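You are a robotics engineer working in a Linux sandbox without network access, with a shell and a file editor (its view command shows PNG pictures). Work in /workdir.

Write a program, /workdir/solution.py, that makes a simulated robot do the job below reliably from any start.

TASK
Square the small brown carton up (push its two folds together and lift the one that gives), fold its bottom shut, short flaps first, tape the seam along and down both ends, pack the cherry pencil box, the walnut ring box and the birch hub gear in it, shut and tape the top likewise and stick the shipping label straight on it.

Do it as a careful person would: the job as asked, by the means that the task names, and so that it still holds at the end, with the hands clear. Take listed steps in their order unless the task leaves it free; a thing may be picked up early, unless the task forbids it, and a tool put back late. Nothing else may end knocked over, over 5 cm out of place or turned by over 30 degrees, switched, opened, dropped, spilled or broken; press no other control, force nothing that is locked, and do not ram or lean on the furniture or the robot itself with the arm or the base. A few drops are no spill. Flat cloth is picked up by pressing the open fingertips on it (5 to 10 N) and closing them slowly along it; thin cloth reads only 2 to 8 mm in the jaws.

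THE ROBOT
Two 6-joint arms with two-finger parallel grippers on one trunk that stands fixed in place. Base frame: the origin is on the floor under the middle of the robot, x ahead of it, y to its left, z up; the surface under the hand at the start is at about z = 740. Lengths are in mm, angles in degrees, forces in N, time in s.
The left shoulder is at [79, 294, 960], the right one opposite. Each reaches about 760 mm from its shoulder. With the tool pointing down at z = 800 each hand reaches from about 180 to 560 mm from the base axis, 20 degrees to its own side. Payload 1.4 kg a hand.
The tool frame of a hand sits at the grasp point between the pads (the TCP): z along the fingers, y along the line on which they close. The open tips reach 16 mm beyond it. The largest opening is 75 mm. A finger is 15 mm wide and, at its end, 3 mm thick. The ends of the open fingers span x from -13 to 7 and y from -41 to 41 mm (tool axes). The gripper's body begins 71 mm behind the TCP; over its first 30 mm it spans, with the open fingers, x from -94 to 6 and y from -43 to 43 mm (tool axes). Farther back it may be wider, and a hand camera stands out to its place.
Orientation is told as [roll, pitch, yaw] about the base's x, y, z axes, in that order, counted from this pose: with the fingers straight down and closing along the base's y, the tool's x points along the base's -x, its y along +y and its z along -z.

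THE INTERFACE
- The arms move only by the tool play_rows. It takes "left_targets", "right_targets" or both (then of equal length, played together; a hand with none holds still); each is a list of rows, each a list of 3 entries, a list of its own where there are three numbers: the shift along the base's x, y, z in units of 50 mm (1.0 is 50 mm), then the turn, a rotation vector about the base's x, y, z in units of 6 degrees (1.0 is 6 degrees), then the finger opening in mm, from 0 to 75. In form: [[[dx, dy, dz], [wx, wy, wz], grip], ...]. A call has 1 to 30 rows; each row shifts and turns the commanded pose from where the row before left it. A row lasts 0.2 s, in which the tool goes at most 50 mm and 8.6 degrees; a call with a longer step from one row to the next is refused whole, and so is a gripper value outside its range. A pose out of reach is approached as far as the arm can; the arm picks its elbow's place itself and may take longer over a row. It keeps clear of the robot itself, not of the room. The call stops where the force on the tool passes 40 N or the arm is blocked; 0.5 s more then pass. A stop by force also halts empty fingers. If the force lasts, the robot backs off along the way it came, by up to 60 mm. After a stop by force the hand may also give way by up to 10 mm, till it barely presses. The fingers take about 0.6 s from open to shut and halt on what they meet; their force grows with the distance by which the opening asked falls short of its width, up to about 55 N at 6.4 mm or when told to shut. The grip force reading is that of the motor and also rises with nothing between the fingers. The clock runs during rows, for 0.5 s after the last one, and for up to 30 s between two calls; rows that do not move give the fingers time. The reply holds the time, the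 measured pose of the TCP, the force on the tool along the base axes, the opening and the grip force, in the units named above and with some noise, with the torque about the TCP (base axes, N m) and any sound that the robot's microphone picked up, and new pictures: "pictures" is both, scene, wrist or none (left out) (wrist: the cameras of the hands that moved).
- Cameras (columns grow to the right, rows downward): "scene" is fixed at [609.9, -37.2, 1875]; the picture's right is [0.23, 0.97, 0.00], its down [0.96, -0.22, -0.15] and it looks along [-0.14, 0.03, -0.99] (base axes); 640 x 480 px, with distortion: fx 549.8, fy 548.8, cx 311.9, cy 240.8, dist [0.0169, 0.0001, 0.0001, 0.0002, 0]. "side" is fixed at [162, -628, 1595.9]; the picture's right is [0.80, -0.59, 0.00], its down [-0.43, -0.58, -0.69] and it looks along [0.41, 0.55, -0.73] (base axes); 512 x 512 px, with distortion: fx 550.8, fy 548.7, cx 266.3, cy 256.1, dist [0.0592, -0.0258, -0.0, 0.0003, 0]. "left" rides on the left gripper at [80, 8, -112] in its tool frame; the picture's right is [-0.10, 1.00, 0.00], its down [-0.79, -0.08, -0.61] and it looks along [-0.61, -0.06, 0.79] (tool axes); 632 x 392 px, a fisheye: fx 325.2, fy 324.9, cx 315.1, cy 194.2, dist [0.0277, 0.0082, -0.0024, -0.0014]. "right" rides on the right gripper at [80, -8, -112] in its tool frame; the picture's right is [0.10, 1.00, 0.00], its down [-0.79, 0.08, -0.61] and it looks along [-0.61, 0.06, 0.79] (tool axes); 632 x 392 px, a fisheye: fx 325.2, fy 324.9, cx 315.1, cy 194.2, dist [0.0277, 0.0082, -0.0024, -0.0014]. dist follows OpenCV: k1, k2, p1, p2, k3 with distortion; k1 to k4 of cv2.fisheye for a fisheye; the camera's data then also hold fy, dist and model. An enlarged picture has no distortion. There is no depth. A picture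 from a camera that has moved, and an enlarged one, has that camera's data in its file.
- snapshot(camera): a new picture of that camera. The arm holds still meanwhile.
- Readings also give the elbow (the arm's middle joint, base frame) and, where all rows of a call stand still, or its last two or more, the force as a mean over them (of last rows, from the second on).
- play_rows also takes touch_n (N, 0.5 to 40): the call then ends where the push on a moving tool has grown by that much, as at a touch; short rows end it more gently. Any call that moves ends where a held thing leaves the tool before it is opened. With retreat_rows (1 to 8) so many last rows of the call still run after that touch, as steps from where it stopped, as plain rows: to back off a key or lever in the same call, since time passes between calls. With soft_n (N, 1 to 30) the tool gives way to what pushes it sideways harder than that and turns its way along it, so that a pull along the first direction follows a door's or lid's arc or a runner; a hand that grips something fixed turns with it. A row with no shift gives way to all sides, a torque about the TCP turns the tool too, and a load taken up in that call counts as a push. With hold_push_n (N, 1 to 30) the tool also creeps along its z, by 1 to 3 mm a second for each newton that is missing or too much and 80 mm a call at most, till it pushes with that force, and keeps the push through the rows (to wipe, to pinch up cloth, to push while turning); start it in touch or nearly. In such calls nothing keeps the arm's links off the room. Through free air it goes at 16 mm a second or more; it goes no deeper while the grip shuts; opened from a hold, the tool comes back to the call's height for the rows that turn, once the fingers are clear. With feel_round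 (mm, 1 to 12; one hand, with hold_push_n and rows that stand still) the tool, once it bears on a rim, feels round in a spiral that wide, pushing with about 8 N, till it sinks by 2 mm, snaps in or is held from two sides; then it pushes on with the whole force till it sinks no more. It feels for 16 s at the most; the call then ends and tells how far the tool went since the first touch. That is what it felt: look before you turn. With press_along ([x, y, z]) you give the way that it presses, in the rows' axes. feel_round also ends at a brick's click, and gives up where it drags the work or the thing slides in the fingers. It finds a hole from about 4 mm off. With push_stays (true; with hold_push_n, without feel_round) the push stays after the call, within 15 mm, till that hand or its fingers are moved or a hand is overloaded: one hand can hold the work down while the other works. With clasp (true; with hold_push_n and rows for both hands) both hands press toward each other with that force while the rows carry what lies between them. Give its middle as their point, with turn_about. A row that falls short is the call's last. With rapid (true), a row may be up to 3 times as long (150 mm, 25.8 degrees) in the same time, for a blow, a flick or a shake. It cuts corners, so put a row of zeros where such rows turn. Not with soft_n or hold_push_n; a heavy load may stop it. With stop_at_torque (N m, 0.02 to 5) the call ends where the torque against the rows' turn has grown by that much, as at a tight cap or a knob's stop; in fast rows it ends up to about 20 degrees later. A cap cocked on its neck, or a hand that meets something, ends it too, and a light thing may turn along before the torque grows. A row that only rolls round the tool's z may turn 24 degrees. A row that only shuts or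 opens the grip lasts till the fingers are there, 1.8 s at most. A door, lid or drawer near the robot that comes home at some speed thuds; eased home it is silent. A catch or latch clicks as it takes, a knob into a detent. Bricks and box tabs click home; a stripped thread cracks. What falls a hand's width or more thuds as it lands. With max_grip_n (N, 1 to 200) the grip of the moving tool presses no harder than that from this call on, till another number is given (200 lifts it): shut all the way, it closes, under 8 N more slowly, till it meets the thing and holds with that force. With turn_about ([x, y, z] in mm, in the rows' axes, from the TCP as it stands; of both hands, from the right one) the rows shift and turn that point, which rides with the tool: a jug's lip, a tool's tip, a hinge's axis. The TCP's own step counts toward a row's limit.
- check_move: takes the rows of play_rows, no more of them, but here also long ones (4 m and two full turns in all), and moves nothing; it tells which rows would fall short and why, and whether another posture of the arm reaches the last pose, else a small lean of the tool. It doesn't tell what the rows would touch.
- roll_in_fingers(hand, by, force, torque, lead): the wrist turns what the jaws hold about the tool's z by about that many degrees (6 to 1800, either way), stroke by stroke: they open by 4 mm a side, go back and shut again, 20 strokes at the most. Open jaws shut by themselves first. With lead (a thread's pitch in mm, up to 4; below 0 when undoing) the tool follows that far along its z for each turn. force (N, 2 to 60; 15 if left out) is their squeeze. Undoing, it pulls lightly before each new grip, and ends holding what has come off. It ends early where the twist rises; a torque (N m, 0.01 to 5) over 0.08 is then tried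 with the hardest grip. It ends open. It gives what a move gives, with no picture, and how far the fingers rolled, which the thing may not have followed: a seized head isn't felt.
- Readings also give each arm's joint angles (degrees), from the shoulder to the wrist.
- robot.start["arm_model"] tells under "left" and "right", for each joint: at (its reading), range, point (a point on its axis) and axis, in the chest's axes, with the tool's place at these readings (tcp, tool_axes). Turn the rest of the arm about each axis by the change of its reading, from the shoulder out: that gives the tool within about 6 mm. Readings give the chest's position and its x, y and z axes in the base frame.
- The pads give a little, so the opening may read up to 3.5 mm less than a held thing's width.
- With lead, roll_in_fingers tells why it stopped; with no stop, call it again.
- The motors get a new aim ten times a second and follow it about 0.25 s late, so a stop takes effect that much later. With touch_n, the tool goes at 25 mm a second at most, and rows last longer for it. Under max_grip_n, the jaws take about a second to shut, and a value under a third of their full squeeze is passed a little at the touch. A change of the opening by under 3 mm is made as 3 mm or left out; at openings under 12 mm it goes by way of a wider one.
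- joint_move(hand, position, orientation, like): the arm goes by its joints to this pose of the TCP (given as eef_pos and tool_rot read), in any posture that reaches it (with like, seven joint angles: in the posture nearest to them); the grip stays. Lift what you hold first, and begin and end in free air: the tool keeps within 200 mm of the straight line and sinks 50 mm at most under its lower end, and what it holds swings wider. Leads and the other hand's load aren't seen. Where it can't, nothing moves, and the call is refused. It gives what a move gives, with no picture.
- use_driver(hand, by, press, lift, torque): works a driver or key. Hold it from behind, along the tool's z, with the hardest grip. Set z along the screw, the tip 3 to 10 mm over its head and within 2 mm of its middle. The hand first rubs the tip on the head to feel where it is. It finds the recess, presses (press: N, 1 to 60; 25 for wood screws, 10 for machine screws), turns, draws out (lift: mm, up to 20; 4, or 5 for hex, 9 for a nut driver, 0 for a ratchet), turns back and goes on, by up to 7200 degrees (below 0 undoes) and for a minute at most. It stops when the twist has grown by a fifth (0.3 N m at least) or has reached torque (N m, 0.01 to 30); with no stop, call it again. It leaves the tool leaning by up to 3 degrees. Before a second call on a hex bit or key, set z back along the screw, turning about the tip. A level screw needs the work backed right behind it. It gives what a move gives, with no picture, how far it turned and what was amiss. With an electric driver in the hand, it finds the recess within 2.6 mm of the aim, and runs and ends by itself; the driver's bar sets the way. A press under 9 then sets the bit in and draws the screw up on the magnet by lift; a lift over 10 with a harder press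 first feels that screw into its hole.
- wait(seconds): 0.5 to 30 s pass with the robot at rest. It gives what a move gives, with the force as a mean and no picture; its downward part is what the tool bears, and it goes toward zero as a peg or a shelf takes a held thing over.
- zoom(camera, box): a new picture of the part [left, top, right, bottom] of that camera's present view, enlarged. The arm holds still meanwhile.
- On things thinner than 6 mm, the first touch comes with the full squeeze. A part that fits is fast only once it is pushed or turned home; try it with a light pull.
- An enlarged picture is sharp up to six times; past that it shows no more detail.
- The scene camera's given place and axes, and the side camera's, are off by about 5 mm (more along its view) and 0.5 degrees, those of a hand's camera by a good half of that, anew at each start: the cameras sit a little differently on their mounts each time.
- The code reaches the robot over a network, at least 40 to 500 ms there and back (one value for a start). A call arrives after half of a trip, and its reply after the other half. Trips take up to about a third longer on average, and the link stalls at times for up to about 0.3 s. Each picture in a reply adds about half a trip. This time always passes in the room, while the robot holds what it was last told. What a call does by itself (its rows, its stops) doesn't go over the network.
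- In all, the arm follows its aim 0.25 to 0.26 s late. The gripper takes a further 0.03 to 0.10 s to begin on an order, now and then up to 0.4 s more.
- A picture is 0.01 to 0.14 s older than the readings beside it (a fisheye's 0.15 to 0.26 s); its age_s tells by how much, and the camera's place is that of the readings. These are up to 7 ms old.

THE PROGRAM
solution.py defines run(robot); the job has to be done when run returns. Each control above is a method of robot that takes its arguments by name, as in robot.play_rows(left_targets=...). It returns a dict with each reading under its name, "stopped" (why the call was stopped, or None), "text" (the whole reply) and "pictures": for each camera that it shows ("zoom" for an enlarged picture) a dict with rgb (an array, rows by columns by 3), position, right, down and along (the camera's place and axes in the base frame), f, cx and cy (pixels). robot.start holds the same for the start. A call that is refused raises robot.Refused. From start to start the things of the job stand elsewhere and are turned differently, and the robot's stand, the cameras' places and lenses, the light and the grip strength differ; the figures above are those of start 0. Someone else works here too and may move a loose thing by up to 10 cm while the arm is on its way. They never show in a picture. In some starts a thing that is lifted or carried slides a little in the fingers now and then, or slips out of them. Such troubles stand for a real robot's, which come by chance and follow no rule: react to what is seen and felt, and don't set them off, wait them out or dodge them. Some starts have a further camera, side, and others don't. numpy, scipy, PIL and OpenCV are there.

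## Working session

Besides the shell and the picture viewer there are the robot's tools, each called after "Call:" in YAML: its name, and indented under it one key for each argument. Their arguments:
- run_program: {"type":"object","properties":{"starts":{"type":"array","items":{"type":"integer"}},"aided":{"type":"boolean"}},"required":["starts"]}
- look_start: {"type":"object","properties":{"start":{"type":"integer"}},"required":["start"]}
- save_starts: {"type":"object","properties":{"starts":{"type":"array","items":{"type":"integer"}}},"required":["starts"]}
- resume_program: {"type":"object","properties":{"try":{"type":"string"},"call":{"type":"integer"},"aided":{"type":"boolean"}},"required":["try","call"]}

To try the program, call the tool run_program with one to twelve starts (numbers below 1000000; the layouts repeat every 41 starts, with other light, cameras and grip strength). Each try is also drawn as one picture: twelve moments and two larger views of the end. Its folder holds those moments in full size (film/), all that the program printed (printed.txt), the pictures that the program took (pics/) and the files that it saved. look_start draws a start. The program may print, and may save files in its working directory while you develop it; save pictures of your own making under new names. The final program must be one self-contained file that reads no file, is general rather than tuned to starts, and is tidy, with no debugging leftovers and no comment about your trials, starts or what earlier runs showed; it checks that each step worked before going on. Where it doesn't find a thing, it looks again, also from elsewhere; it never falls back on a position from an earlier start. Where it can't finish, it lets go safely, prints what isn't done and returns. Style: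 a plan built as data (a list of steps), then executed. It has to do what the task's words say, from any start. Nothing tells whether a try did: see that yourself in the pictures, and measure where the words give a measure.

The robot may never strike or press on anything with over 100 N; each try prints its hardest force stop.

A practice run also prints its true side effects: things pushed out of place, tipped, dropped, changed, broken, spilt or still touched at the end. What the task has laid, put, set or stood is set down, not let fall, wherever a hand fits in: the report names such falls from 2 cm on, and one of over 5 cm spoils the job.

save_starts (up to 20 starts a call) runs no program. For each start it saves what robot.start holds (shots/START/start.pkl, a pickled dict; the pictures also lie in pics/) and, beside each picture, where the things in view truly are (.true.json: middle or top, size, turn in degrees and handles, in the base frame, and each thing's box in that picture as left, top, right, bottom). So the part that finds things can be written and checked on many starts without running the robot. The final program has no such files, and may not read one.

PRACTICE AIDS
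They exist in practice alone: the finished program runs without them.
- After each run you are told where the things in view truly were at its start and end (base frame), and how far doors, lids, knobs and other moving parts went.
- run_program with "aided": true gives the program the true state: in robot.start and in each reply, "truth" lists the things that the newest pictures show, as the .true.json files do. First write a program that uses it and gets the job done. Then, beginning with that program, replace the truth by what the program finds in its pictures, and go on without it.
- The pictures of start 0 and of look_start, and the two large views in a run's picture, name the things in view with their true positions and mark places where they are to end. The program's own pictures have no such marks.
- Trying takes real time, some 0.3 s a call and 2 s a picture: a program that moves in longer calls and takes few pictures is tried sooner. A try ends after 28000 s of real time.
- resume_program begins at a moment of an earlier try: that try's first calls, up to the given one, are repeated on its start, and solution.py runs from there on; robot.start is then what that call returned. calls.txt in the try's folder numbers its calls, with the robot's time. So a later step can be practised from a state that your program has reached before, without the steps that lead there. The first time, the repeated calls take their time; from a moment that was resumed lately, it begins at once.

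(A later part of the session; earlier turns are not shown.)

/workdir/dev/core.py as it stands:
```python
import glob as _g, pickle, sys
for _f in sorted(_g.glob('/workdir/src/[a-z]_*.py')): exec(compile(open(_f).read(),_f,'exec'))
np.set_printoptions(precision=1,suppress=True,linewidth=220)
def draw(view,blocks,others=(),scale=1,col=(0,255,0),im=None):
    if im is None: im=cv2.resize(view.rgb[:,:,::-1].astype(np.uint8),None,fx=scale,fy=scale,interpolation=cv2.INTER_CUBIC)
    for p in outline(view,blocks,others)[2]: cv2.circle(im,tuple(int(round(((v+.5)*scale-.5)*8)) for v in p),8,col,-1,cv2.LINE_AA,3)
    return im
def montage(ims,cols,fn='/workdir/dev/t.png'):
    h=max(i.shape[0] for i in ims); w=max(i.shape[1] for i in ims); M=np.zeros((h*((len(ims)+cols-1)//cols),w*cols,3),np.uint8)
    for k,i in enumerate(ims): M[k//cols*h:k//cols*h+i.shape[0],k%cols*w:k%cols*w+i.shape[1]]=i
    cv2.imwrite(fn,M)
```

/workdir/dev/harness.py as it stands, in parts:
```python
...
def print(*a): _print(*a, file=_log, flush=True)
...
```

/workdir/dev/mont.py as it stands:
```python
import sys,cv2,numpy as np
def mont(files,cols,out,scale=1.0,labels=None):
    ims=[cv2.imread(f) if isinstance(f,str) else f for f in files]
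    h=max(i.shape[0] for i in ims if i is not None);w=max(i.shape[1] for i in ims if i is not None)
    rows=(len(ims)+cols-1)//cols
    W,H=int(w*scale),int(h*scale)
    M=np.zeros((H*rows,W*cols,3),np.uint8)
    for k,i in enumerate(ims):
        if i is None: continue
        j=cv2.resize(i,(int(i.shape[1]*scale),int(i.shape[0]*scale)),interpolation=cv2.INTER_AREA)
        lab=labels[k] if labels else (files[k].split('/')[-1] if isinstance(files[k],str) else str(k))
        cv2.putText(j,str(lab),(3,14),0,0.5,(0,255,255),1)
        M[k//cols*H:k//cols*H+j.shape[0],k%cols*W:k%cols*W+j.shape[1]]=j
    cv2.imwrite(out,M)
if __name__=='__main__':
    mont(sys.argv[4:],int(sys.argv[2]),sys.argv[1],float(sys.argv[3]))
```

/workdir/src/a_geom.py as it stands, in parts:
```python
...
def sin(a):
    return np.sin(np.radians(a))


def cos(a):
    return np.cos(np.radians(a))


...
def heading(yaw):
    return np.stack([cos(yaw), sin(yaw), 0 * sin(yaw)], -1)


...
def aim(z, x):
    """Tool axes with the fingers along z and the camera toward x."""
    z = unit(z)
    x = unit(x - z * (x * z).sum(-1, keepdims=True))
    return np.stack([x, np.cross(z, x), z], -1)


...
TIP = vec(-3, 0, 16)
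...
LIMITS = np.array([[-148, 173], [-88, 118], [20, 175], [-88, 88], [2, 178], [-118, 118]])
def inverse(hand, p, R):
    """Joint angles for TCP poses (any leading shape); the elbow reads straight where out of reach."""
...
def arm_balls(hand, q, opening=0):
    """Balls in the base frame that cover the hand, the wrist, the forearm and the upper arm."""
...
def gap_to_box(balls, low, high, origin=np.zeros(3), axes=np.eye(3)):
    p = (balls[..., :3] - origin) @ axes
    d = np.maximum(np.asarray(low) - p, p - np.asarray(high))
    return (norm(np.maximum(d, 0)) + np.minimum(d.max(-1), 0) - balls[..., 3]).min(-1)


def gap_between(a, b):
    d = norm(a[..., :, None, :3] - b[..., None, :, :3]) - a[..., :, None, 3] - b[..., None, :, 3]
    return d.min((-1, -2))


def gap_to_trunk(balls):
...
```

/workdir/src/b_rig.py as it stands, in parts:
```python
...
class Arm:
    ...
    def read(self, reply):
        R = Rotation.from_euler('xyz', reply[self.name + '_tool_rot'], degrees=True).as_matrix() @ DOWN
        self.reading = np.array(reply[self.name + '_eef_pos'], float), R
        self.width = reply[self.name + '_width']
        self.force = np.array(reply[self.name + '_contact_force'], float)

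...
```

```bash
cd /workdir; cat src/g_flaps.py src/h_tape.py; cat dev/e.py dev/d.sh dev/last.sh
```

```text
# ----------------------------------------------------------------------------- the flaps

def pinching_short_flap(box, flap, angle=0, force=0):
    """The right hand's hold on either short flap."""
    hinge, crease, inward = box.crease(flap)
    along = cos(angle) * Z + sin(angle) * inward
    return At(hinge + 20 * crease + 46 * along, aim(tan(47 if flap == LEFT else 55) * crease - along, -crease), None, -force * Z)


def pinch(job, hand, pose, flaps):
    """Takes a flap between the fingers; pose gives the grasp for the carton as it is found."""
    job.go(**{hand: backed(pose(job.box), 65, 50)})
    job.find_box(hand, **flaps)
    job.move(15, **{hand: [backed(pose(job.box), 50), pose(job.box)]})
    job.move(rows=4, **{hand: At(grip=0)})
    job.rig.show('pinch', [hand])
    if job.arms[hand].width < 1.2:
        job.move(20, **{hand: [At(grip=40), backed(pose(job.box), 65)]})
        raise Fault('the fingers missed the flap')


def let_go(job, hand, back=85, grip=30):
    job.move(rows=3, **{hand: At(grip=grip, push=STILL)})
    job.move(20, **{hand: backed(job.arms[hand].goal, back)})


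def crease_short_flap(job, flap, carry=False):
    """Breaks a short flap's stiff crease by bending it in the fingers; before that it may carry the carton into place."""
    job.park(LEFT)
    pinch(job, RIGHT, lambda box: pinching_short_flap(box, flap, box[flap]), dict(shear=3, right=5))
    if carry:
        start, job.box = job.box, job.box.but(x=job.spot[0], y=job.spot[1], yaw=WORK_YAW)
        job.move(10, 3, right=[raised(pinching_short_flap(box, flap, -6), 12) for box in (start, job.box)])
        job.rig.seen()
        job.move(6, 3, right=pinching_short_flap(job.box, flap))
    job.move(8, 4, right=[pinching_short_flap(job.box, flap, a, force=2) for a in (10, 25, 40, 58)])
    job.rig.seen()
    job.move(8, 6, right=[pinching_short_flap(job.box, flap, a, force=1) for a in (40, 27, 22)])
    let_go(job, RIGHT)
    job.box = job.box.but(**{flap: 24})


def on_flap(box, flap, angle, radius, R, force=0, along=0):
    """The shut fingertips on the outside of a flap that is folded by this angle."""
    hinge, crease, inward = box.crease(flap)
    way, outside = sin(angle) * inward + cos(angle) * Z, sin(angle) * Z - cos(angle) * inward
    thick = BOARD / 2 + np.abs(outside @ R) @ vec(7.5, 3, 0)
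    return At(hinge + along * crease + radius * way + thick * outside, R, 0, -force * outside)


def on_short_flap(box, hand, angle, force=0, radius=None):
    inward = box.crease(hand)[2]
    if hand == LEFT:
        lean, tilt = np.interp(angle, (0, 60, 90, 120, 150), (25, 35, 35, 28, 15)), np.interp(angle, (0, 45, 120), (20, 12, 4))
        along, camera = 0, -inward
    else:
        lean, tilt = np.interp(angle, (0, 60, 90), (12, 20, 24)), np.interp(angle, (0, 45, 90), (35, 28, 24))
        along, camera = np.interp(angle, (45, 90), (0, 14)), -inward - tan(np.interp(angle, (0, 90), (36, 44))) * box.w
    return on_flap(box, hand, angle, radius or np.interp(angle, (30, 90), (68, 62)),
                   aim(tan(lean) * inward + tan(tilt) * box.w - Z, camera), force, along)


def fold_short_flaps(job):
    """Pushes both short flaps in; the left is bent so far that it stays, the right hand keeps the right one down."""
    def pushing(angle, force=0, radius=None):
        return {hand: on_short_flap(job.box, hand, min(angle, end), force, radius)
                for hand, end in ((LEFT, 180), (RIGHT, 92))}

    start = min(job.box[LEFT], job.box[RIGHT])
    job.go(**dict(reversed(pushing(start - 25, 0, 125).items())))
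    job.find_box(*HANDS, shear=3, left=5, right=5)
    job.move(15, **together(pushing(start - 28, 0, 72), pushing(start - 12)))
    job.move(8, **together(*(pushing(a, np.interp(a - start, (0, 25), (0.5, 4.2))) for a in np.linspace(start, 92, 6))))
    job.rig.show('92'); job.rig.seen()
    job.move(8, **together(*(pushing(a, 4) for a in (110, 130, 156))))
    job.rig.show('156'); job.rig.seen()
    job.move(10, **together(pushing(130, 3), pushing(110, 2.5), pushing(92, 2.5)))
    job.move(15, left=[on_short_flap(job.box, LEFT, 60), on_short_flap(job.box, LEFT, 25, 0, 130)])
    job.box = job.box.but(left=88, right=90)


def pinching_far_flap(box, angle=0, moment=0):
    along = cos(angle) * Z - sin(angle) * box.w
    return At(box.crease(FAR)[0] - 83 * box.u + 48 * along, aim(tan(60) * box.u - along, -along), None,
              -4 * moment * Z, moment * box.u)


def on_near_flap(box, angle, force=0, radius=None):
    R = aim(tan(np.interp(angle, (0, 90), (33, 40))) * box.w - tan(np.interp(angle, (0, 90), (18, 28))) * box.u - Z, -box.w)
    return on_flap(box, NEAR, angle, radius or np.interp(angle, (50, 90), (68, 60)), R, force, np.interp(angle, (40, 90), (0, 15)))


def on_far_flap(box, angle, force=0, radius=None, grip=26):
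    """The left hand's farther finger on the far flap; at the end the nearer one is on the near flap."""
    at = on_flap(box, FAR, angle, radius or np.interp(angle, (40, 90), (66, 62)), aim(tan(38) * box.u - Z, -box.u), force, -30)
    return At(at.p - (grip / 2 + np.interp(angle, (60, 90), (3, 1.5))) * box.w, at.R, grip, at.push)


def braced(path, hold):
    """The right hand's path, while the left, which holds the carton as given, pushes back."""
    return {RIGHT: path, LEFT: [At(hold.p, hold.R, None, hold.push[:3] - at.push[:3] * LEVEL,
                                   hold.push[3:] - np.cross(at.p - hold.p, at.push[:3]) * Z / 1000) for at in path]}


def fold_long_flaps(job):
    """The left hand bends the far flap over the short ones, which frees the right hand to push the near one shut."""
    pinch(job, LEFT, lambda box: pinching_far_flap(box, box[FAR]), dict(shear=3))
    box = job.box
    job.move(8, 4, left=[pinching_far_flap(box, a, m) for a, m in ((8, 0.12), (20, 0.2), (32, 0.25), (44, 0.3))])
    job.rig.show('far'); job.rig.seen()
    hold = job.left.goal
    job.move(10, right=raised(job.right.goal, 12))
    job.move(right=on_flap(box, RIGHT, 15, 110, on_short_flap(box, RIGHT, 15).R, along=-20))
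    job.box = box.but(far=42, right=86)
    job.go(right=on_near_flap(box, -20, 0, 125))
    box = job.find_box(RIGHT, x=6, y=6, yaw=3, shear=3, far=6)
    job.move(15, right=on_near_flap(box, -14, 0, 68))
    for angles in ((0, 12, 25), (38, 50), (62, 75), (85, 93)):
        job.move(8, **braced([on_near_flap(box, a, np.interp(a, (0, 25), (1, 6.5))) for a in angles], hold))
        job.rig.show(f'near {angles[-1]}'); job.rig.seen()


def hold_long_flaps(job):
    """The left hand leaves the far flap, pushes it shut from outside and ends with a finger on either long flap."""
    job.move(rows=3, right=At(on_near_flap(job.box, 90).p, push=-15 * Z), left=At(push=job.left.push * 0.7))
    job.move(8, left=pinching_far_flap(job.box, 26, 0.05))
    let_go(job, LEFT, 70)
    job.box = job.box.but(near=90, right=90, left=90, far=20)
    job.go(left=on_far_flap(job.box, -5, 0, 135))
    box = job.find_box(LEFT, shear=2, far=8)
    job.move(rows=3, right=At(on_near_flap(box, 90).p, push=-15 * Z))
    job.move(15, left=[on_far_flap(box, box[FAR] - 22, 0, 100), on_far_flap(box, box[FAR] - 16)])
    for angles in ((box[FAR], 35, 48), (62, 76, 88)):
        job.move(8, left=[on_far_flap(box, a, np.interp(a, (box[FAR], 45), (1, 6))) for a in angles])
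        job.rig.show(f'far {angles[-1]}'); job.rig.seen()
    job.move(rows=5, left=on_far_flap(box, 90, 19), right=At(push=-4 * Z))
    job.move(15, right=backed(job.right.goal, 60))
    job.box = box.but(far=90)
    job.find_box(RIGHT, shear=2, far=3, near=3)
    job.rig.show('held')

# ----------------------------------------------------------------------------- the tape gun

ROLLER, ROLLER_RADIUS = vec(141.5, -50.5, 31), 12.0
FOR_TURNING = Hold(RIGHT, GUN, (-60, -17.5, 8), aim(tan(32) * X - Z, -X))
FOR_TAPING = Hold(RIGHT, GUN, (-47, -17.5, 9), aim(tan(15) * X - Z, X))


def place_for_gun(job):
    """The place nearest to the gun's own where the right hand can take it by either hold."""
    home, others = job.places[GUN], job.blocks(GUN)
    line = range(-120, 121, 15)
    places = [vec(x, y, a) + home for x in line for y in line for a in range(0, 91, 6)]

    def cost(place):
        return norm((place - home) * LEVEL + (turn(place[2] * Z) - turn(home[2] * Z)) @ GUN.middle) + (place - home)[2] / 4

    for place in sorted(places, key=cost):
        qs = np.array([job.right.joints(hold.at(place, up)) for hold in (FOR_TURNING, FOR_TAPING) for up in (0, 100)])
        if leeway(qs).min() > 11:
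            balls = placed(GUN.balls, vec(place[0], place[1], TABLE), turn(place[2] * Z))
            if min(block.gap(np.vstack([balls, *arm_balls(RIGHT, qs, 60)])) for block in others) > 15:
                return place
    raise Fault('there is no room to turn the tape gun')


def turn_gun(job):
    place = place_for_gun(job)
    put(job, pick(job, GUN, lambda _: FOR_TURNING), place)


def take_gun(job):
    job.right.point = pick(job, GUN, lambda _: FOR_TAPING).in_hand(ROLLER)


def rolling(box, along, up, lean=0, push=None):
    """The gun hanging over the seam with its roller here, its handle leaning toward the left end."""
    down = sin(lean) * box.u - cos(lean) * Z
    return At(box.at(along, 0, up), aim(-box.w, down) @ FOR_TAPING.R, None, push)


def press_roller(job, at):
    """Presses the roller on, and learns from where it comes to rest how far off it was believed to be."""
    arm, way = job.right, unit(at.push[:3])
    job.move(rows=4, right=at)
    job.rig.rest()
    beyond = (arm.now.p - at.p) @ way
    print('   beyond', beyond, arm.now.p - at.p)
    if abs(beyond) > 22:
        raise Fault('the roller does not bear on the carton')
    arm.point = arm.point - beyond * way @ arm.now.R


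def on_far_edge(box, up=0, push=STILL):
    return At(box.at(-92, 60, 5 + up), aim(tan(52) * box.u - tan(36) * box.w - Z, -box.u), 0, push)


WALL, TOP = LENGTH / 2 + BOARD + ROLLER_RADIUS, BOARD / 2 + ROLLER_RADIUS


def roll(job, speed, *poses):
    job.move(speed, right=[rolling(job.box, *pose) for pose in poses])


def tape_right_end(job):
    box, u = job.box, job.box.u
    job.go(right=rolling(box, WALL + 35, 45, 0, STILL))
    roll(job, 15, (WALL + 22, 0), (WALL + 18, -50))
    job.rig.settle(RIGHT)
    roll(job, 5, (WALL + 2, -50))
    press_roller(job, rolling(box, WALL, -50, 0, -5.5 * u))
    roll(job, 6, (WALL, -48), (WALL, -7)); job.see('wall')
    job.move(rows=2, right=At(push=STILL))
    roll(job, 5, (WALL + 1, 6), (WALL - 7, TOP + 2), (WALL - 21, TOP + 2)); job.where('over')
    press_roller(job, rolling(box, WALL - 21, TOP, 0, -7 * Z))
    roll(job, 8, (WALL - 23, TOP), (45, TOP, 0, -9 * Z)); job.see('top')


def tape_left_end(job):
    box, u = job.box, job.box.u
    job.move(rows=3, left=At(push=STILL))
    job.move(15, left=[raised(job.left.goal, 25), on_far_edge(box, 25)])
    job.move(6, left=on_far_edge(box))
    job.move(rows=4, left=on_far_edge(box, 0, -20 * Z)); job.rig.show('edge'); job.rig.seen()
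    roll(job, 10, (-30, TOP, 25, -7 * Z), (22 - WALL, TOP, 50, -6 * Z)); job.see('end',-90)
    job.move(rows=2, right=At(push=STILL))
    roll(job, 5, (7 - WALL, TOP + 2, 55), (-WALL - 3, 5, 55), (-WALL - 2, -9, 55)); job.where('round')
    press_roller(job, rolling(box, -WALL, -9, 55, 5.5 * u)); job.see('left',-110)
    job.rig.seen()
    roll(job, 6, (-WALL, -11, 55), (-WALL, -50, 55)); job.see('down',-110)
    roll(job, 6, (-WALL, -52, 42, 4 * u)); job.where('42')
    roll(job, 6, (-WALL - 3, -53, 33, 2 * u)); job.where('33')
    roll(job, 6, (-WALL - 12, -53, 22, STILL)); job.where('22')
    roll(job, 12, (-WALL - 35, -45, 15), (-WALL - 35, 0, 15)); job.rig.seen()
def exp(robot):
    j = DevJob(robot,('060_start22',156)); b=j.rig; j.sk=True
    j.park(RIGHT); j.find(LABEL); turn_gun(j); print('turned',j.places[GUN]); take_gun(j); j.sk=False; b.keep(); print('READY',b.n); b.dlook(RIGHT,0,0,'inhand')
    tape_right_end(j); tape_left_end(j)
    j.move(rows=3,left=At(push=STILL)); j.move(15,left=backed(j.left.goal,70))
    j.park(LEFT); j.right.point=TIP; j.go(right=FOR_TAPING.at((425,-510,46),130)); print('TAPED',b.n)
    b.dlook('scene',j.box.at(),300,'all'); b.dlook('side',j.box.at(90,0,-20),160,'r')
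    q,_=j.eyes.vantage(LEFT,j.box.at(-113,0,-20),j.blocks(),distance=(200,280),height=(25,45),sights=[unit(-j.box.u-.6*Z),unit(j.box.w-.6*Z),unit(-j.box.w-.6*Z)]); j.go(left=q); b.dlook(LEFT,0,0,'l')
#!/bin/bash
cd /workdir; dev/x.sh && python3 dev/dry.py $1 2>&1 | awk '{ if ($0 ~ /lee=-|lee=[0-7]\(|trunk=-|trunk=1?[0-9] |arms=-|arms=[12]?[0-9]$/ || $0 !~ /lee=/) print }' | tail -25
#!/bin/bash
# print the newest run's output and build a montage of its saved pictures
cd /workdir; rm -f dev/t.png; d=$(ls -d runs/* | sort | tail -1); echo $d; sed 's/ [bflr]tf=[-0-9]*//g; s/ bw=[0-9]*//; s/ rw=[0-9]*//' $d/log.txt | cut -c1-230 | tail -${3:-80}
ls $d/v*.png >/dev/null 2>&1 && python3 dev/mont.py dev/t.png ${1:-3} ${2:-1.0} $d/v*.png
```

```bash
cd /workdir; cat dev/harness.py; cat dev/k.py dev/win.py
```

```text
# ---- dev harness
import pickle, json, traceback, sys
np.set_printoptions(precision=1, suppress=True, linewidth=220)
_log = open('log.txt', 'a') if __name__ == '<run_path>' else None
_print = print
def print(*a): _print(*a, file=_log, flush=True)
def dproject(c, P):
    d = P - c['position']; return np.stack([c['cx'] + c['f'] * (d @ c['right']) / (d @ c['along']), c['cy'] + c['f'] * (d @ c['down']) / (d @ c['along'])], -1)
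THINGS = {t.name: t for t in (*ITEMS, LABEL, GUN)}
def _enc(o):
    if isinstance(o, Thing): return '@' + o.name
    if type(o).__module__ in ('<run_path>', '__main__', __name__) and hasattr(o, '__dict__') and not callable(o): return ('__obj__', type(o).__name__, _enc(o.__dict__))
    if isinstance(o, dict): return {_enc(k): _enc(v) for k, v in o.items()}
    if isinstance(o, list): return [_enc(v) for v in o]
    return o
def _dec(o):
    if isinstance(o, str) and o[:1] == '@': return THINGS[o[1:]]
    if isinstance(o, tuple) and len(o) == 3 and isinstance(o[0], str) and o[0] == '__obj__':
        x = object.__new__(globals()[o[1]]); x.__dict__.update(_dec(o[2])); return x
    if isinstance(o, dict): return {_dec(k): _dec(v) for k, v in o.items()}
    if isinstance(o, list): return [_dec(v) for v in o]
    return o
class DevRig(Rig):
    def __init__(s, robot, resume=None):
        if resume: robot.start['pictures'] = pickle.load(open(f'/workdir/shots/{resume[0].split("start")[1]}/start.pkl', 'rb'))['pictures']
        Rig.__init__(s, robot); s.n = 0; s.mem = {}; s.states = {}
        if resume:
            st = pickle.load(open(f'/workdir/runs/{resume[0]}/states.pkl', 'rb')); s.states = {k: v for k, v in st.items() if k <= resume[1]}
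            d = _dec(pickle.loads(st[resume[1]])); s.arms, s.mem, s.n = d['arms'], d['mem'], resume[1]; s.left, s.right = s.arms[LEFT], s.arms[RIGHT]; s.dcams = st[-1]; s.eyes.scene_error, s.eyes.doubt = d['eyes']; [a.__dict__.setdefault('trim', np.zeros(6)) for a in s.arms.values()]
        else: s.dcams = s.states[-1] = {k: {**robot.start['pictures'][k], 'rgb': robot.start['pictures'][k]['rgb'].shape} for k in ('scene', 'side') if k in robot.start['pictures']}
    def keep(s):
        if hasattr(s, 'job'): s.mem['job'] = {k: v for k, v in s.job.__dict__.items() if k not in ('rig', 'eyes', 'arms', 'move', 'left', 'right')}
        s.states[s.n] = pickle.dumps(_enc(dict(arms=s.arms, mem=s.mem, eyes=(s.eyes.scene_error, s.eyes.doubt)))); pickle.dump(s.states, open('states.pkl', 'wb'))
    def call(s, control, **a):
        r = Rig.call(s, control, **a); s.n += 1
        if control == 'play_rows':
            x = [l for l in r['text'].splitlines() if not l.startswith(('clock', 'left_', 'right_', 'chest')) and 'joints allow' not in l and 'picture' not in l]
            if x or r['stopped']: print(f'   [{s.n}] >>', x, r['stopped'])
        s.keep(); return r
    def show(s, tag='', hands=HANDS):
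        if not getattr(s, 'verbose', False): return
        t = f"[{s.n}] {tag} t={s.reply.get('clock')}"
        for h in hands:
            a = s.arms[h]; t += f"\n    {h[0]} p={a.now.p} e={a.now.p-a.goal.p} er={turn_of(a.now.R@a.goal.R.T)} F={a.force} w={a.width} q={np.round(a.q).astype(int)}"
        print(t); s.keep()
    def dsave(s, name, p):
        cv2.imwrite(f'v{s.n:03d}_{name}.png', p['rgb'][:, :, ::-1])
        pickle.dump(dict(cam={k: v for k, v in p.items() if k != 'rgb'}, truth=s.reply.get('truth'), arms=_enc(s.arms)), open(f'v{s.n:03d}_{name}.pkl', 'wb'))
    def dlook(s, cam, P, size, name):
        if cam in HANDS: s.dsave(name, s.call('snapshot', camera=cam)['pictures'][cam]); return
        c = s.dcams[cam]; u = dproject(c, np.asarray(P, float)); h, w = c['rgb'][:2]
        k = size / 2 * c['f'] / norm(P - np.array(c['position'])); kx = k * w / h
        s.dsave(name, s.call('zoom', camera=cam, box=[int(b) for b in (max(0, u[0] - kx), max(0, u[1] - k), min(w, u[0] + kx), min(h, u[1] + k))])['pictures']['zoom'])
    def oracle(s, **paths):
        import re
        rows = {}
        for h, path in paths.items():
            a = copy.copy(s.arms[h]); last = a.sent; rows[h + '_targets'] = []
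            for at in path:
                p, R = a.command(At(grip=0, push=STILL).after(a.goal).after(a.goal) if at is None else at.after(a.goal)); rows[h + '_targets'].append([((p - last[0]) / 50).tolist(), (turn_of(R @ last[1].T) / 6).tolist(), float(a.grip)]); last = p, R
        if 'DRY' in globals(): return ''
        t = s.robot.check_move(**rows)['text']; m = re.findall(r'(\w)\w+ hand would fall short: row (\d+).*?: (.*?); short by ([\d.]+)', t)
        return ' '.join(f'{h}{k}{"A" if "other arm" in w else "B" if "body" in w else "J"}' for h, k, w, d in m) or ('ok' if 'every row' in t else t[:60])
    def truth(s):
        t = s.reply.get('truth') or []
        if isinstance(t, dict): t = t['things']
        return {x['name'].replace('small brown carton ', ''): x for x in t}
    def carton(s):
        T = s.truth(); o = ''
        if 'small brown carton' in T:
            x = T['small brown carton']; o += f"C {x['centre']} yaw {x['yaw']} tilt {x['tilt']} "
        o += ' '.join(f"{''.join(w[0] for w in k.split())}={x['now']:.0f}" for k, x in sorted(T.items(), key=lambda kv: kv[0].split()[1:]+kv[0].split()[:1]) if 'now' in x)
        print('   ', o)
    def seen(s):
        if 'DRY' in globals(): return
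        s.call('snapshot', camera='scene'); s.carton()
    def sketch(s, views, blocks, name, others=()):
        for k, v in enumerate(views):
            v = s.eyes.updated(v); im = np.ascontiguousarray(v.rgb[:, :, ::-1].astype(np.uint8))
            for p in outline(v, blocks, others)[2]: cv2.circle(im, tuple(int(round(c * 8)) for c in p), 9, (0, 255, 0), -1, cv2.LINE_AA, 3)
            cv2.imwrite(f'v{s.n:03d}_{name}{k}.png', im)
class DevJob(Job):
    def __init__(s, robot, resume=None):
        rig = DevRig(robot, resume); Job.__init__(s, rig); s.sk = True
        s.__dict__.update(rig.mem.get('job', {})); rig.job = s
        if s.__dict__.pop('things', None): sp = s.spot; s.stub(22); s.spot = sp
    def fit_box(s, views, **spread):
        if 'DRY' in globals(): return True
        pickle.dump(_enc(dict(views=[dict(v.__dict__, rgb=v.rgb.astype(np.uint8), images={}) for v in views], box=s.box, spread=spread, arms=s.arms, eyes=(s.eyes.scene_error, s.eyes.doubt), truth=s.rig.truth())), open(f'f{s.rig.n:03d}.pkl', 'wb'))
        b0 = s.box; e0 = {h: a.now.p for h, a in s.arms.items()}; ok = Job.fit_box(s, views, **spread); z, cov, cnt = s.eyes.last
        T = s.rig.truth(); x = T.get('small brown carton'); t = ''
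        if x:
            f = s.box.crease(NEAR)[0] - 50.5 * s.box.up
            if s.box.stance == UPRIGHT: f = s.box.crease(FAR)[0] - 50.5 * Z
            t = f"err {f - x['centre']} {wrap(s.box.yaw - x['yaw'], 180):.1f}"
        print(f"[{s.rig.n}] fit {ok} {s.box.numbers} d={(s.box.numbers - b0.numbers)[:4]} cnt={cnt.tolist()} |s|={norm(z[len(spread) + 3:]):.1f} {t} tips", *[s.arms[h].now.p - e0[h] for h in HANDS]); s.rig.carton()
        if s.sk: s.rig.sketch(views, s.box.plates(), 'fit')
        s.rig.keep(); return ok
    def where(job, n): job.rig.rest(); box=job.box; A=np.c_[box.u,box.w,Z]; print(f'[{job.rig.n}]',n,(job.right.now.p-box.at())@A,'er',turn_of(job.right.now.R@job.right.goal.R.T)@A,'F',job.right.force@A); job.rig.keep()
    def see(job, n, al=90, up=-10): job.where(n); job.rig.dlook('side', job.box.at(al,0,up), 260, n)
    def fit_thing(s, views, thing):
        if 'DRY' in globals(): return True
        pickle.dump(_enc(dict(views=[dict(v.__dict__, rgb=v.rgb.astype(np.uint8), images={}) for v in views], place=s.places[thing], thing=thing.name, arms=s.arms, eyes=(s.eyes.scene_error, s.eyes.doubt), truth=s.rig.truth())), open(f't{s.rig.n:03d}.pkl', 'wb'))
        p0 = s.places[thing]; ok = Job.fit_thing(s, views, thing); z, cov, cnt = s.eyes.last; p = s.places[thing]
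        t = [f"true {x['centre']} {x['yaw']}" for k, x in s.rig.truth().items() if thing.name in k and 'feeder' not in k]
        print(f"[{s.rig.n}] {thing.name} {ok} {p} d={p - p0} cnt={cnt.tolist()} |s|={norm(z[3:]):.1f}", *t)
        if s.sk: s.rig.sketch(views, thing.model(p), 'fit')
        s.rig.keep(); return ok
    def stub(s, st):
        T = json.load(open(f'/workdir/shots/{st}/pics/000_scene.true.json')); T = {x['name']: x for x in (T['things'] if isinstance(T, dict) else T)}
        s.places = {t: vec(*x['centre'][:2], x['yaw'] + 90 * (t is LABEL)) for t in (*ITEMS, LABEL) for k, x in T.items() if t.name in k and 'feeder' not in k}; s.places[GUN] = vec(439, -449, 10)
        s.fixtures = [Block((850, 0, 880), (300, 500, 280)), Block((400, 800, 1000), (1200, 400, 1000))]; s.spot = vec(420, 15)
if 'DRY' in globals(): Eyes.look = lambda s, *a, **k: None; Rig.rest = lambda s: None
def run(robot):
    try: exp(robot)
    except Exception: print(traceback.format_exc()[-700:])
exec(open('/workdir/dev/core.py').read())
def J(h,at): return inverse(h,at.p-at.R@TIP,at.R)
def rep(h,path,grip=0):
    q=np.array([J(h,a) for a in path]); m=np.minimum(q-LIMITS[:,0],LIMITS[:,1]-q).min(0); B=arm_balls(h,q,grip)
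    return f"{m.min():4.0f}(J{m.argmin()+1}) t{gap_to_trunk(B).min():4.0f}"
def lee(h,path): return leeway(np.array([J(h,a) for a in path])).min()
def B0(x=420,y=15,yaw=-70,shear=90,st=ON_FLAPS,f=(0,0,0,0)): return Box((x,y,yaw,shear,*f),st)
# feasibility of step functions for a given carton place; no routing
exec(open('/workdir/dev/k.py').read())
import traceback
START=pickle.load(open('/workdir/shots/22/start.pkl','rb'))
class FR: start=START; Refused=RuntimeError
def forearm_gap(a,b): return np.minimum(gap_between(a[...,:33,:],b[...,33:,:]),gap_between(a[...,30:,:],b))
class WRig(Rig):
    def __init__(s): Rig.__init__(s,FR); s.log={}; s.n=0; s.tag=''
    def rest(s): pass
    def settle(s,*a,**k): pass
    show=seen=dlook=keep=lambda *a,**k: None
    def travel(s,hand,to,blocks=(),spin=8):
        a=s.arms[hand]; s.play({hand:[to.after(a.goal) if isinstance(to,At) else a.at(to)]},solo=True)
    def play(s,paths,pictures='none',solo=False,**kw):
        B={}; r=s.log.setdefault(s.tag,dict(lee=(99,''),trunk=999,fore=999,hands=999))
        for h in HANDS:
            a=s.arms[h]; path=paths.get(h,[a.goal]); q=np.array([a.joints(at) for at in path]); B[h]=arm_balls(h,q,path[-1].grip)
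            if h in paths:
                m=np.minimum(q-LIMITS[:,0],LIMITS[:,1]-q).min(0); r['lee']=min(r['lee'],(round(m.min()),f'{h[0]}{m.argmin()+1}')); r['trunk']=min(r['trunk'],round(gap_to_trunk(B[h]).min()))
                a.q,a.grip,a.push=q[-1],path[-1].grip,path[-1].push; a.give=0*a.give; a.reading=forward(h,a.q)[:2]; a.width=max(a.grip,2.6)
        if not solo:
            r['fore']=min(r['fore'],round(forearm_gap(B[LEFT],B[RIGHT]).min())); g=gap_between(B[LEFT],B[RIGHT]).min()
            if s.right.cargo is not None: g=min(g,gap_between(placed(s.right.cargo,*forward(RIGHT,np.array([s.right.joints(at) for at in paths.get(RIGHT,[s.right.goal])]))[:2]),B[LEFT]).min())
            r['hands']=min(r['hands'],round(g))
        return {'stopped':None,'text':''}
class WJob(Job):
    def find_box(s,*a,**k): return s.box
    study_box=find_box
    def find(s,t,*a,**k): return s.places[t]
    see=where=lambda *a: None
check_hold=lambda *a:None
def trial(box,steps):
    global print
    j=WJob(WRig()); j.park(*HANDS); j.rig.log={}; j.box=box; j.spot=box.numbers[:2]; j.places[GUN]=vec(425,-510,46); P=print; print=lambda *a:None
    try:
        for nm,f in steps: j.rig.tag=nm; f(j)
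    finally: print=P
    return j.rig.log
def line(log): return ' | '.join(f"{k} {v['lee'][0]:3d}{v['lee'][1]} t{min(v['trunk'],99):2d} f{min(v['fore'],99):2d} h{min(v['hands'],99):2d}" for k,v in log.items() if k)
def gun(j): take_gun(j)
CH=[('cR',lambda j:crease_short_flap(j,RIGHT)),('cL',lambda j:crease_short_flap(j,LEFT)),('sh',fold_short_flaps),('lo',fold_long_flaps),('ho',hold_long_flaps),('',gun),('ta',lambda j:(tape_right_end(j),tape_left_end(j)))]
```

```bash
cd /workdir; cat dev/core.py | head -30; cat dev/x.sh; cat > dev/o1.py <<'EOF'
# offline search for a turn-over path
exec(open('/workdir/dev/k.py').read())
import sys
seed=int(sys.argv[1]); rng=np.random.default_rng(seed)
AX=68.   # axis from taped bottom
OPEN=70
def forearm_gap(a,b): return np.minimum(gap_between(a[...,:33,:],b[...,33:,:]),gap_between(a[...,30:,:],b))
C8=np.array(list(itertools.product((-113,113),(-78,78),(AX,AX-180))),float)
def rot(ax,a): return Rotation.from_rotvec(ax*a[:,None],degrees=True).as_matrix()
def geom(T,psi,sg):
    x,y,z,yaw,phi,lam,a,b,c=T.T; P=np.c_[x,y,z]; u=heading(yaw); w=heading(yaw+90)
    A=rot(u,sg*phi)@np.stack([u,w,Z+0*u],-1)
    d=(rot(u,sg*phi+psi)@w[...,None])[...,0]; zl=cos(lam)[:,None]*u+sin(lam)[:,None]*np.cross(d,u); RL=np.stack([np.cross(d,zl),d,zl],-1)
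    RR=aim(-sin(a)[:,None]*u+cos(a)[:,None]*(sin(b)[:,None]*w-cos(b)[:,None]*Z),heading(yaw+c))
    pl=P-(113+7.5*abs(sin(lam)))[:,None]*u; pr=P+117*u
    return P,A,inverse(LEFT,pl-RL@TIP,RL),inverse(RIGHT,pr-RR@TIP,RR)
K=6; S=6
def table(v,free):
    T=v[1:].reshape(K,9).copy(); T[0,:5]=(440,-47,920-AX,-37,0); T[-1,2]=740+AX; T[-1,4]=180; T[-2,4]=180; T[1,4]=0 if free>1 else T[1,4]
    if not free: T[-1,[0,1,3]]=(432,-55,-39)
    return T
tt=np.linspace(0,K-1,(K-1)*S+1)
def measures(v,sg,free):
    T=table(v,free); TT=np.stack([np.interp(tt,range(K),c) for c in T.T],1); P,A,ql,qr=geom(TT,v[0],sg)
    BL,BR=arm_balls(LEFT,ql,OPEN),arm_balls(RIGHT,qr,0); m={}
    m['jl']=np.minimum(ql-LIMITS[:,0],LIMITS[:,1]-ql); m['jr']=np.minimum(qr-LIMITS[:,0],LIMITS[:,1]-qr)
    m['trunk']=np.c_[gap_to_trunk(BL),gap_to_trunk(BR)]; m['table']=np.c_[[(B[...,2]-B[...,3]).min(-1)-740 for B in (BL,BR)]].T
    g=[]
    for B in (BL,BR):
        B=B[:,4:]; L=np.concatenate([(B[...,:3]-P[:,None])@A,B[...,3:]],-1); g.append(gap_to_box(L,(-113,-78,AX-180),(113,78,AX)))
    m['carton']=np.array(g).T; m['fore']=forearm_gap(BL,BR)
    Cn=P[:,None]+C8@np.swapaxes(A,1,2); m['low']=Cn[...,2].min(1)[3:-3]-740; m['xmax']=(Cn[...,0]-0.25*(Cn[...,2]-740)).max(1); m['xmin']=Cn[...,0].min(1)
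    m['hx']=np.maximum(*[(B[...,0]+B[...,3]-0.25*(B[...,2]-740)).max(1) for B in (BL,BR)])
    m['dq']=np.c_[np.diff(ql,axis=0),np.diff(qr,axis=0)]; m['T']=T; m['TT']=TT
    return m
h=lambda x:np.maximum(x,0).ravel()
def res(v,sg,free):
    m=measures(v,sg,free); TT=m['TT']
    return np.r_[h(18-m['jl'])*1.5,h(18-m['jr'])*1.5,h(25-m['trunk']),h(25-m['table']),h(8-m['carton'])*2,h(70-m['fore']),h(14-m['low']),h(m['xmax']-570)*.15,h(m['hx']-620)*.15,h(210-m['xmin']),
      h(abs(TT[:,5])-50)*.5,h(25-TT[:,6]),m['dq'].ravel()*.12,np.diff(TT[:,5:8],axis=0).ravel()*.25,h(-np.diff(TT[:,4]))]
out=[]
for it in range(int(sys.argv[2])):
    sg=rng.choice([-1,1]); free=int(sys.argv[3]); psi=rng.uniform(-180,180)
    T=np.array([[440,-47,852,-37,0,0,30,30,180],[480,-50,900,-70,10,0,40,30,180],[490,-50,930,-75,60,0,45,30,180],[490,-50,930,-75,120,0,45,30,180],[480,-50,900,-70,180,0,40,30,180],[450,-55,808,-55,180,0,30,30,180]],float)
    T[:,8]=rng.uniform(-200,-40); T[:,5]=-35*np.cos(np.radians(sg*T[:,4]+psi))*-1
    r=optimize.least_squares(res,np.r_[psi,T.ravel()],args=(sg,free),max_nfev=40,diff_step=None,x_scale=10)
    out.append((r.cost,sg,r.x)); print(round(r.cost),sg,round(r.x[0]),end=' | ',flush=True)
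out.sort(key=lambda o:o[0]); np.set_printoptions(precision=0,suppress=True,linewidth=200); print()
for c,sg,v in out[:2]:
    m=measures(v,sg,free); print(round(c),sg,'psi',round(v[0])); print(m['T']); print({k:(m[k].min(0).round().tolist()) for k in ('jl','jr','trunk','table','carton','fore','low')},m['xmax'].max().round(),m['hx'].max().round())
pickle.dump(out,open(f'/workdir/dev/o1_{seed}.pkl','wb'))
EOF
export OMP_NUM_THREADS=1; (timeout 500 python3 dev/o1.py 1 10 0 > dev/o1a.txt &  timeout 500 python3 dev/o1.py 2 10 1 > dev/o1b.txt; wait); cat dev/o1a.txt dev/o1b.txt
```

```text
import glob as _g, pickle, sys
for _f in sorted(_g.glob('/workdir/src/[a-z]_*.py')): exec(compile(open(_f).read(),_f,'exec'))
np.set_printoptions(precision=1,suppress=True,linewidth=220)
def draw(view,blocks,others=(),scale=1,col=(0,255,0),im=None):
    if im is None: im=cv2.resize(view.rgb[:,:,::-1].astype(np.uint8),None,fx=scale,fy=scale,interpolation=cv2.INTER_CUBIC)
    for p in outline(view,blocks,others)[2]: cv2.circle(im,tuple(int(round(((v+.5)*scale-.5)*8)) for v in p),8,col,-1,cv2.LINE_AA,3)
    return im
def montage(ims,cols,fn='/workdir/dev/t.png'):
    h=max(i.shape[0] for i in ims); w=max(i.shape[1] for i in ims); M=np.zeros((h*((len(ims)+cols-1)//cols),w*cols,3),np.uint8)
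    for k,i in enumerate(ims): M[k//cols*h:k//cols*h+i.shape[0],k%cols*w:k%cols*w+i.shape[1]]=i
    cv2.imwrite(fn,M)
#!/bin/bash
cd /workdir; cat src/[a-z]_*.py dev/harness.py dev/e.py > solution.py; python3 -m py_compile solution.py
8182 -1 98 | 7672 1 100 | 2585 1 99 | 4856 -1 72 | 6308 1 72 | 1769 1 100 | 4001 -1 -120 | 5967 -1 -101 | 2216 -1 -82 | 2700 1 98 | 
1769 1 psi 100
[[ 440.  -47.  852.  -37.    0.  -56.   26.   54. -228.]
 [ 534. -105. 1272.  -99.  -11.   38.   43.   67. -175.]
 [ 376.  260.  847.  -54.  105.  -53.   37.   48. -150.]
 [ 507.  139. 1032.  -71.  153.  -25.   37.   54. -140.]
 [ 503.  -34. 1028.  -64.  180.    9.   31.   55. -181.]
 [ 432.  -55.  808.  -39.  180.   51.   25.   52. -214.]]
{'jl': [98.0, 64.0, 18.0, 9.0, 4.0, -0.0], 'jr': [136.0, 60.0, 47.0, 50.0, 29.0, 31.0], 'trunk': [25.0, 60.0], 'table': [17.0, 44.0], 'carton': [3.0, 8.0], 'fore': 310.0, 'low': 14.0} 577.0 593.0
2216 -1 psi -82
[[ 440.  -47.  852.  -37.    0.   51.   25.   56. -144.]
 [ 472.  -86.  983.  -74.   -1.    7.   35.   47. -121.]
 [ 500.  -34.  952.  -90.   42.  -22.   40.   41. -110.]
 [ 383.  171.  856.  -61.  122.  -34.   40.   46. -122.]
 [ 489. -124. 1384. -104.  180.   47.   44.   86. -121.]
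 [ 432.  -55.  808.  -39.  180.  -58.   25.   61. -162.]]
{'jl': [114.0, 63.0, 25.0, 5.0, 4.0, -2.0], 'jr': [134.0, 61.0, 41.0, 50.0, 25.0, 31.0], 'trunk': [48.0, 55.0], 'table': [14.0, 63.0], 'carton': [4.0, 13.0], 'fore': 305.0, 'low': 13.0} 577.0 603.0
185 1 -81 | 2901 -1 -104 | 2886 1 -100 | 155 1 -80 | 2699 -1 -103 | 974 1 62 | 9282 -1 101 | 3795 1 -84 | 23 -1 9 | 605 -1 98 | 
23 -1 psi 9
[[ 440.  -47.  852.  -37.    0.   21.   26.   44. -107.]
 [ 462. -104.  922.  -53.   43.    9.   28.   40.  -99.]
 [ 492.  -94.  991.  -77.   80.   -6.   33.   33.  -74.]
 [ 509.  -17.  916.  -88.  128.  -17.   37.   21.  -56.]
 [ 475.   -8.  842.  -87.  180.  -22.   38.   14.  -57.]
 [ 476.  -44.  808.  -92.  180.  -29.   37.   11.  -57.]]
{'jl': [121.0, 65.0, 18.0, 18.0, 19.0, 18.0], 'jr': [145.0, 59.0, 33.0, 25.0, 39.0, 103.0], 'trunk': [47.0, 70.0], 'table': [25.0, 66.0], 'carton': [27.0, 8.0], 'fore': 262.0, 'low': 14.0} 577.0 610.0
155 1 psi -80
[[ 440.  -47.  852.  -37.    0.   49.   25.   45. -121.]
 [ 419.  -42.  899.  -47.   16.   28.   33.   41. -110.]
 [ 429.  -44.  884.  -56.   57.   16.   38.   39.  -94.]
 [ 447. -120.  938.  -67.  116.    8.   39.   41.  -86.]
 [ 491. -284.  987.  -74.  180.    3.   29.   52.  -85.]
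 [ 338. -360.  808.  -54.  180.  -50.   22.   48. -124.]]
{'jl': [112.0, 53.0, 20.0, 16.0, 20.0, 15.0], 'jr': [106.0, 60.0, 36.0, 17.0, 32.0, 74.0], 'trunk': [24.0, 71.0], 'table': [14.0, 64.0], 'carton': [5.0, 8.0], 'fore': 222.0, 'low': 14.0} 577.0 610.0
```

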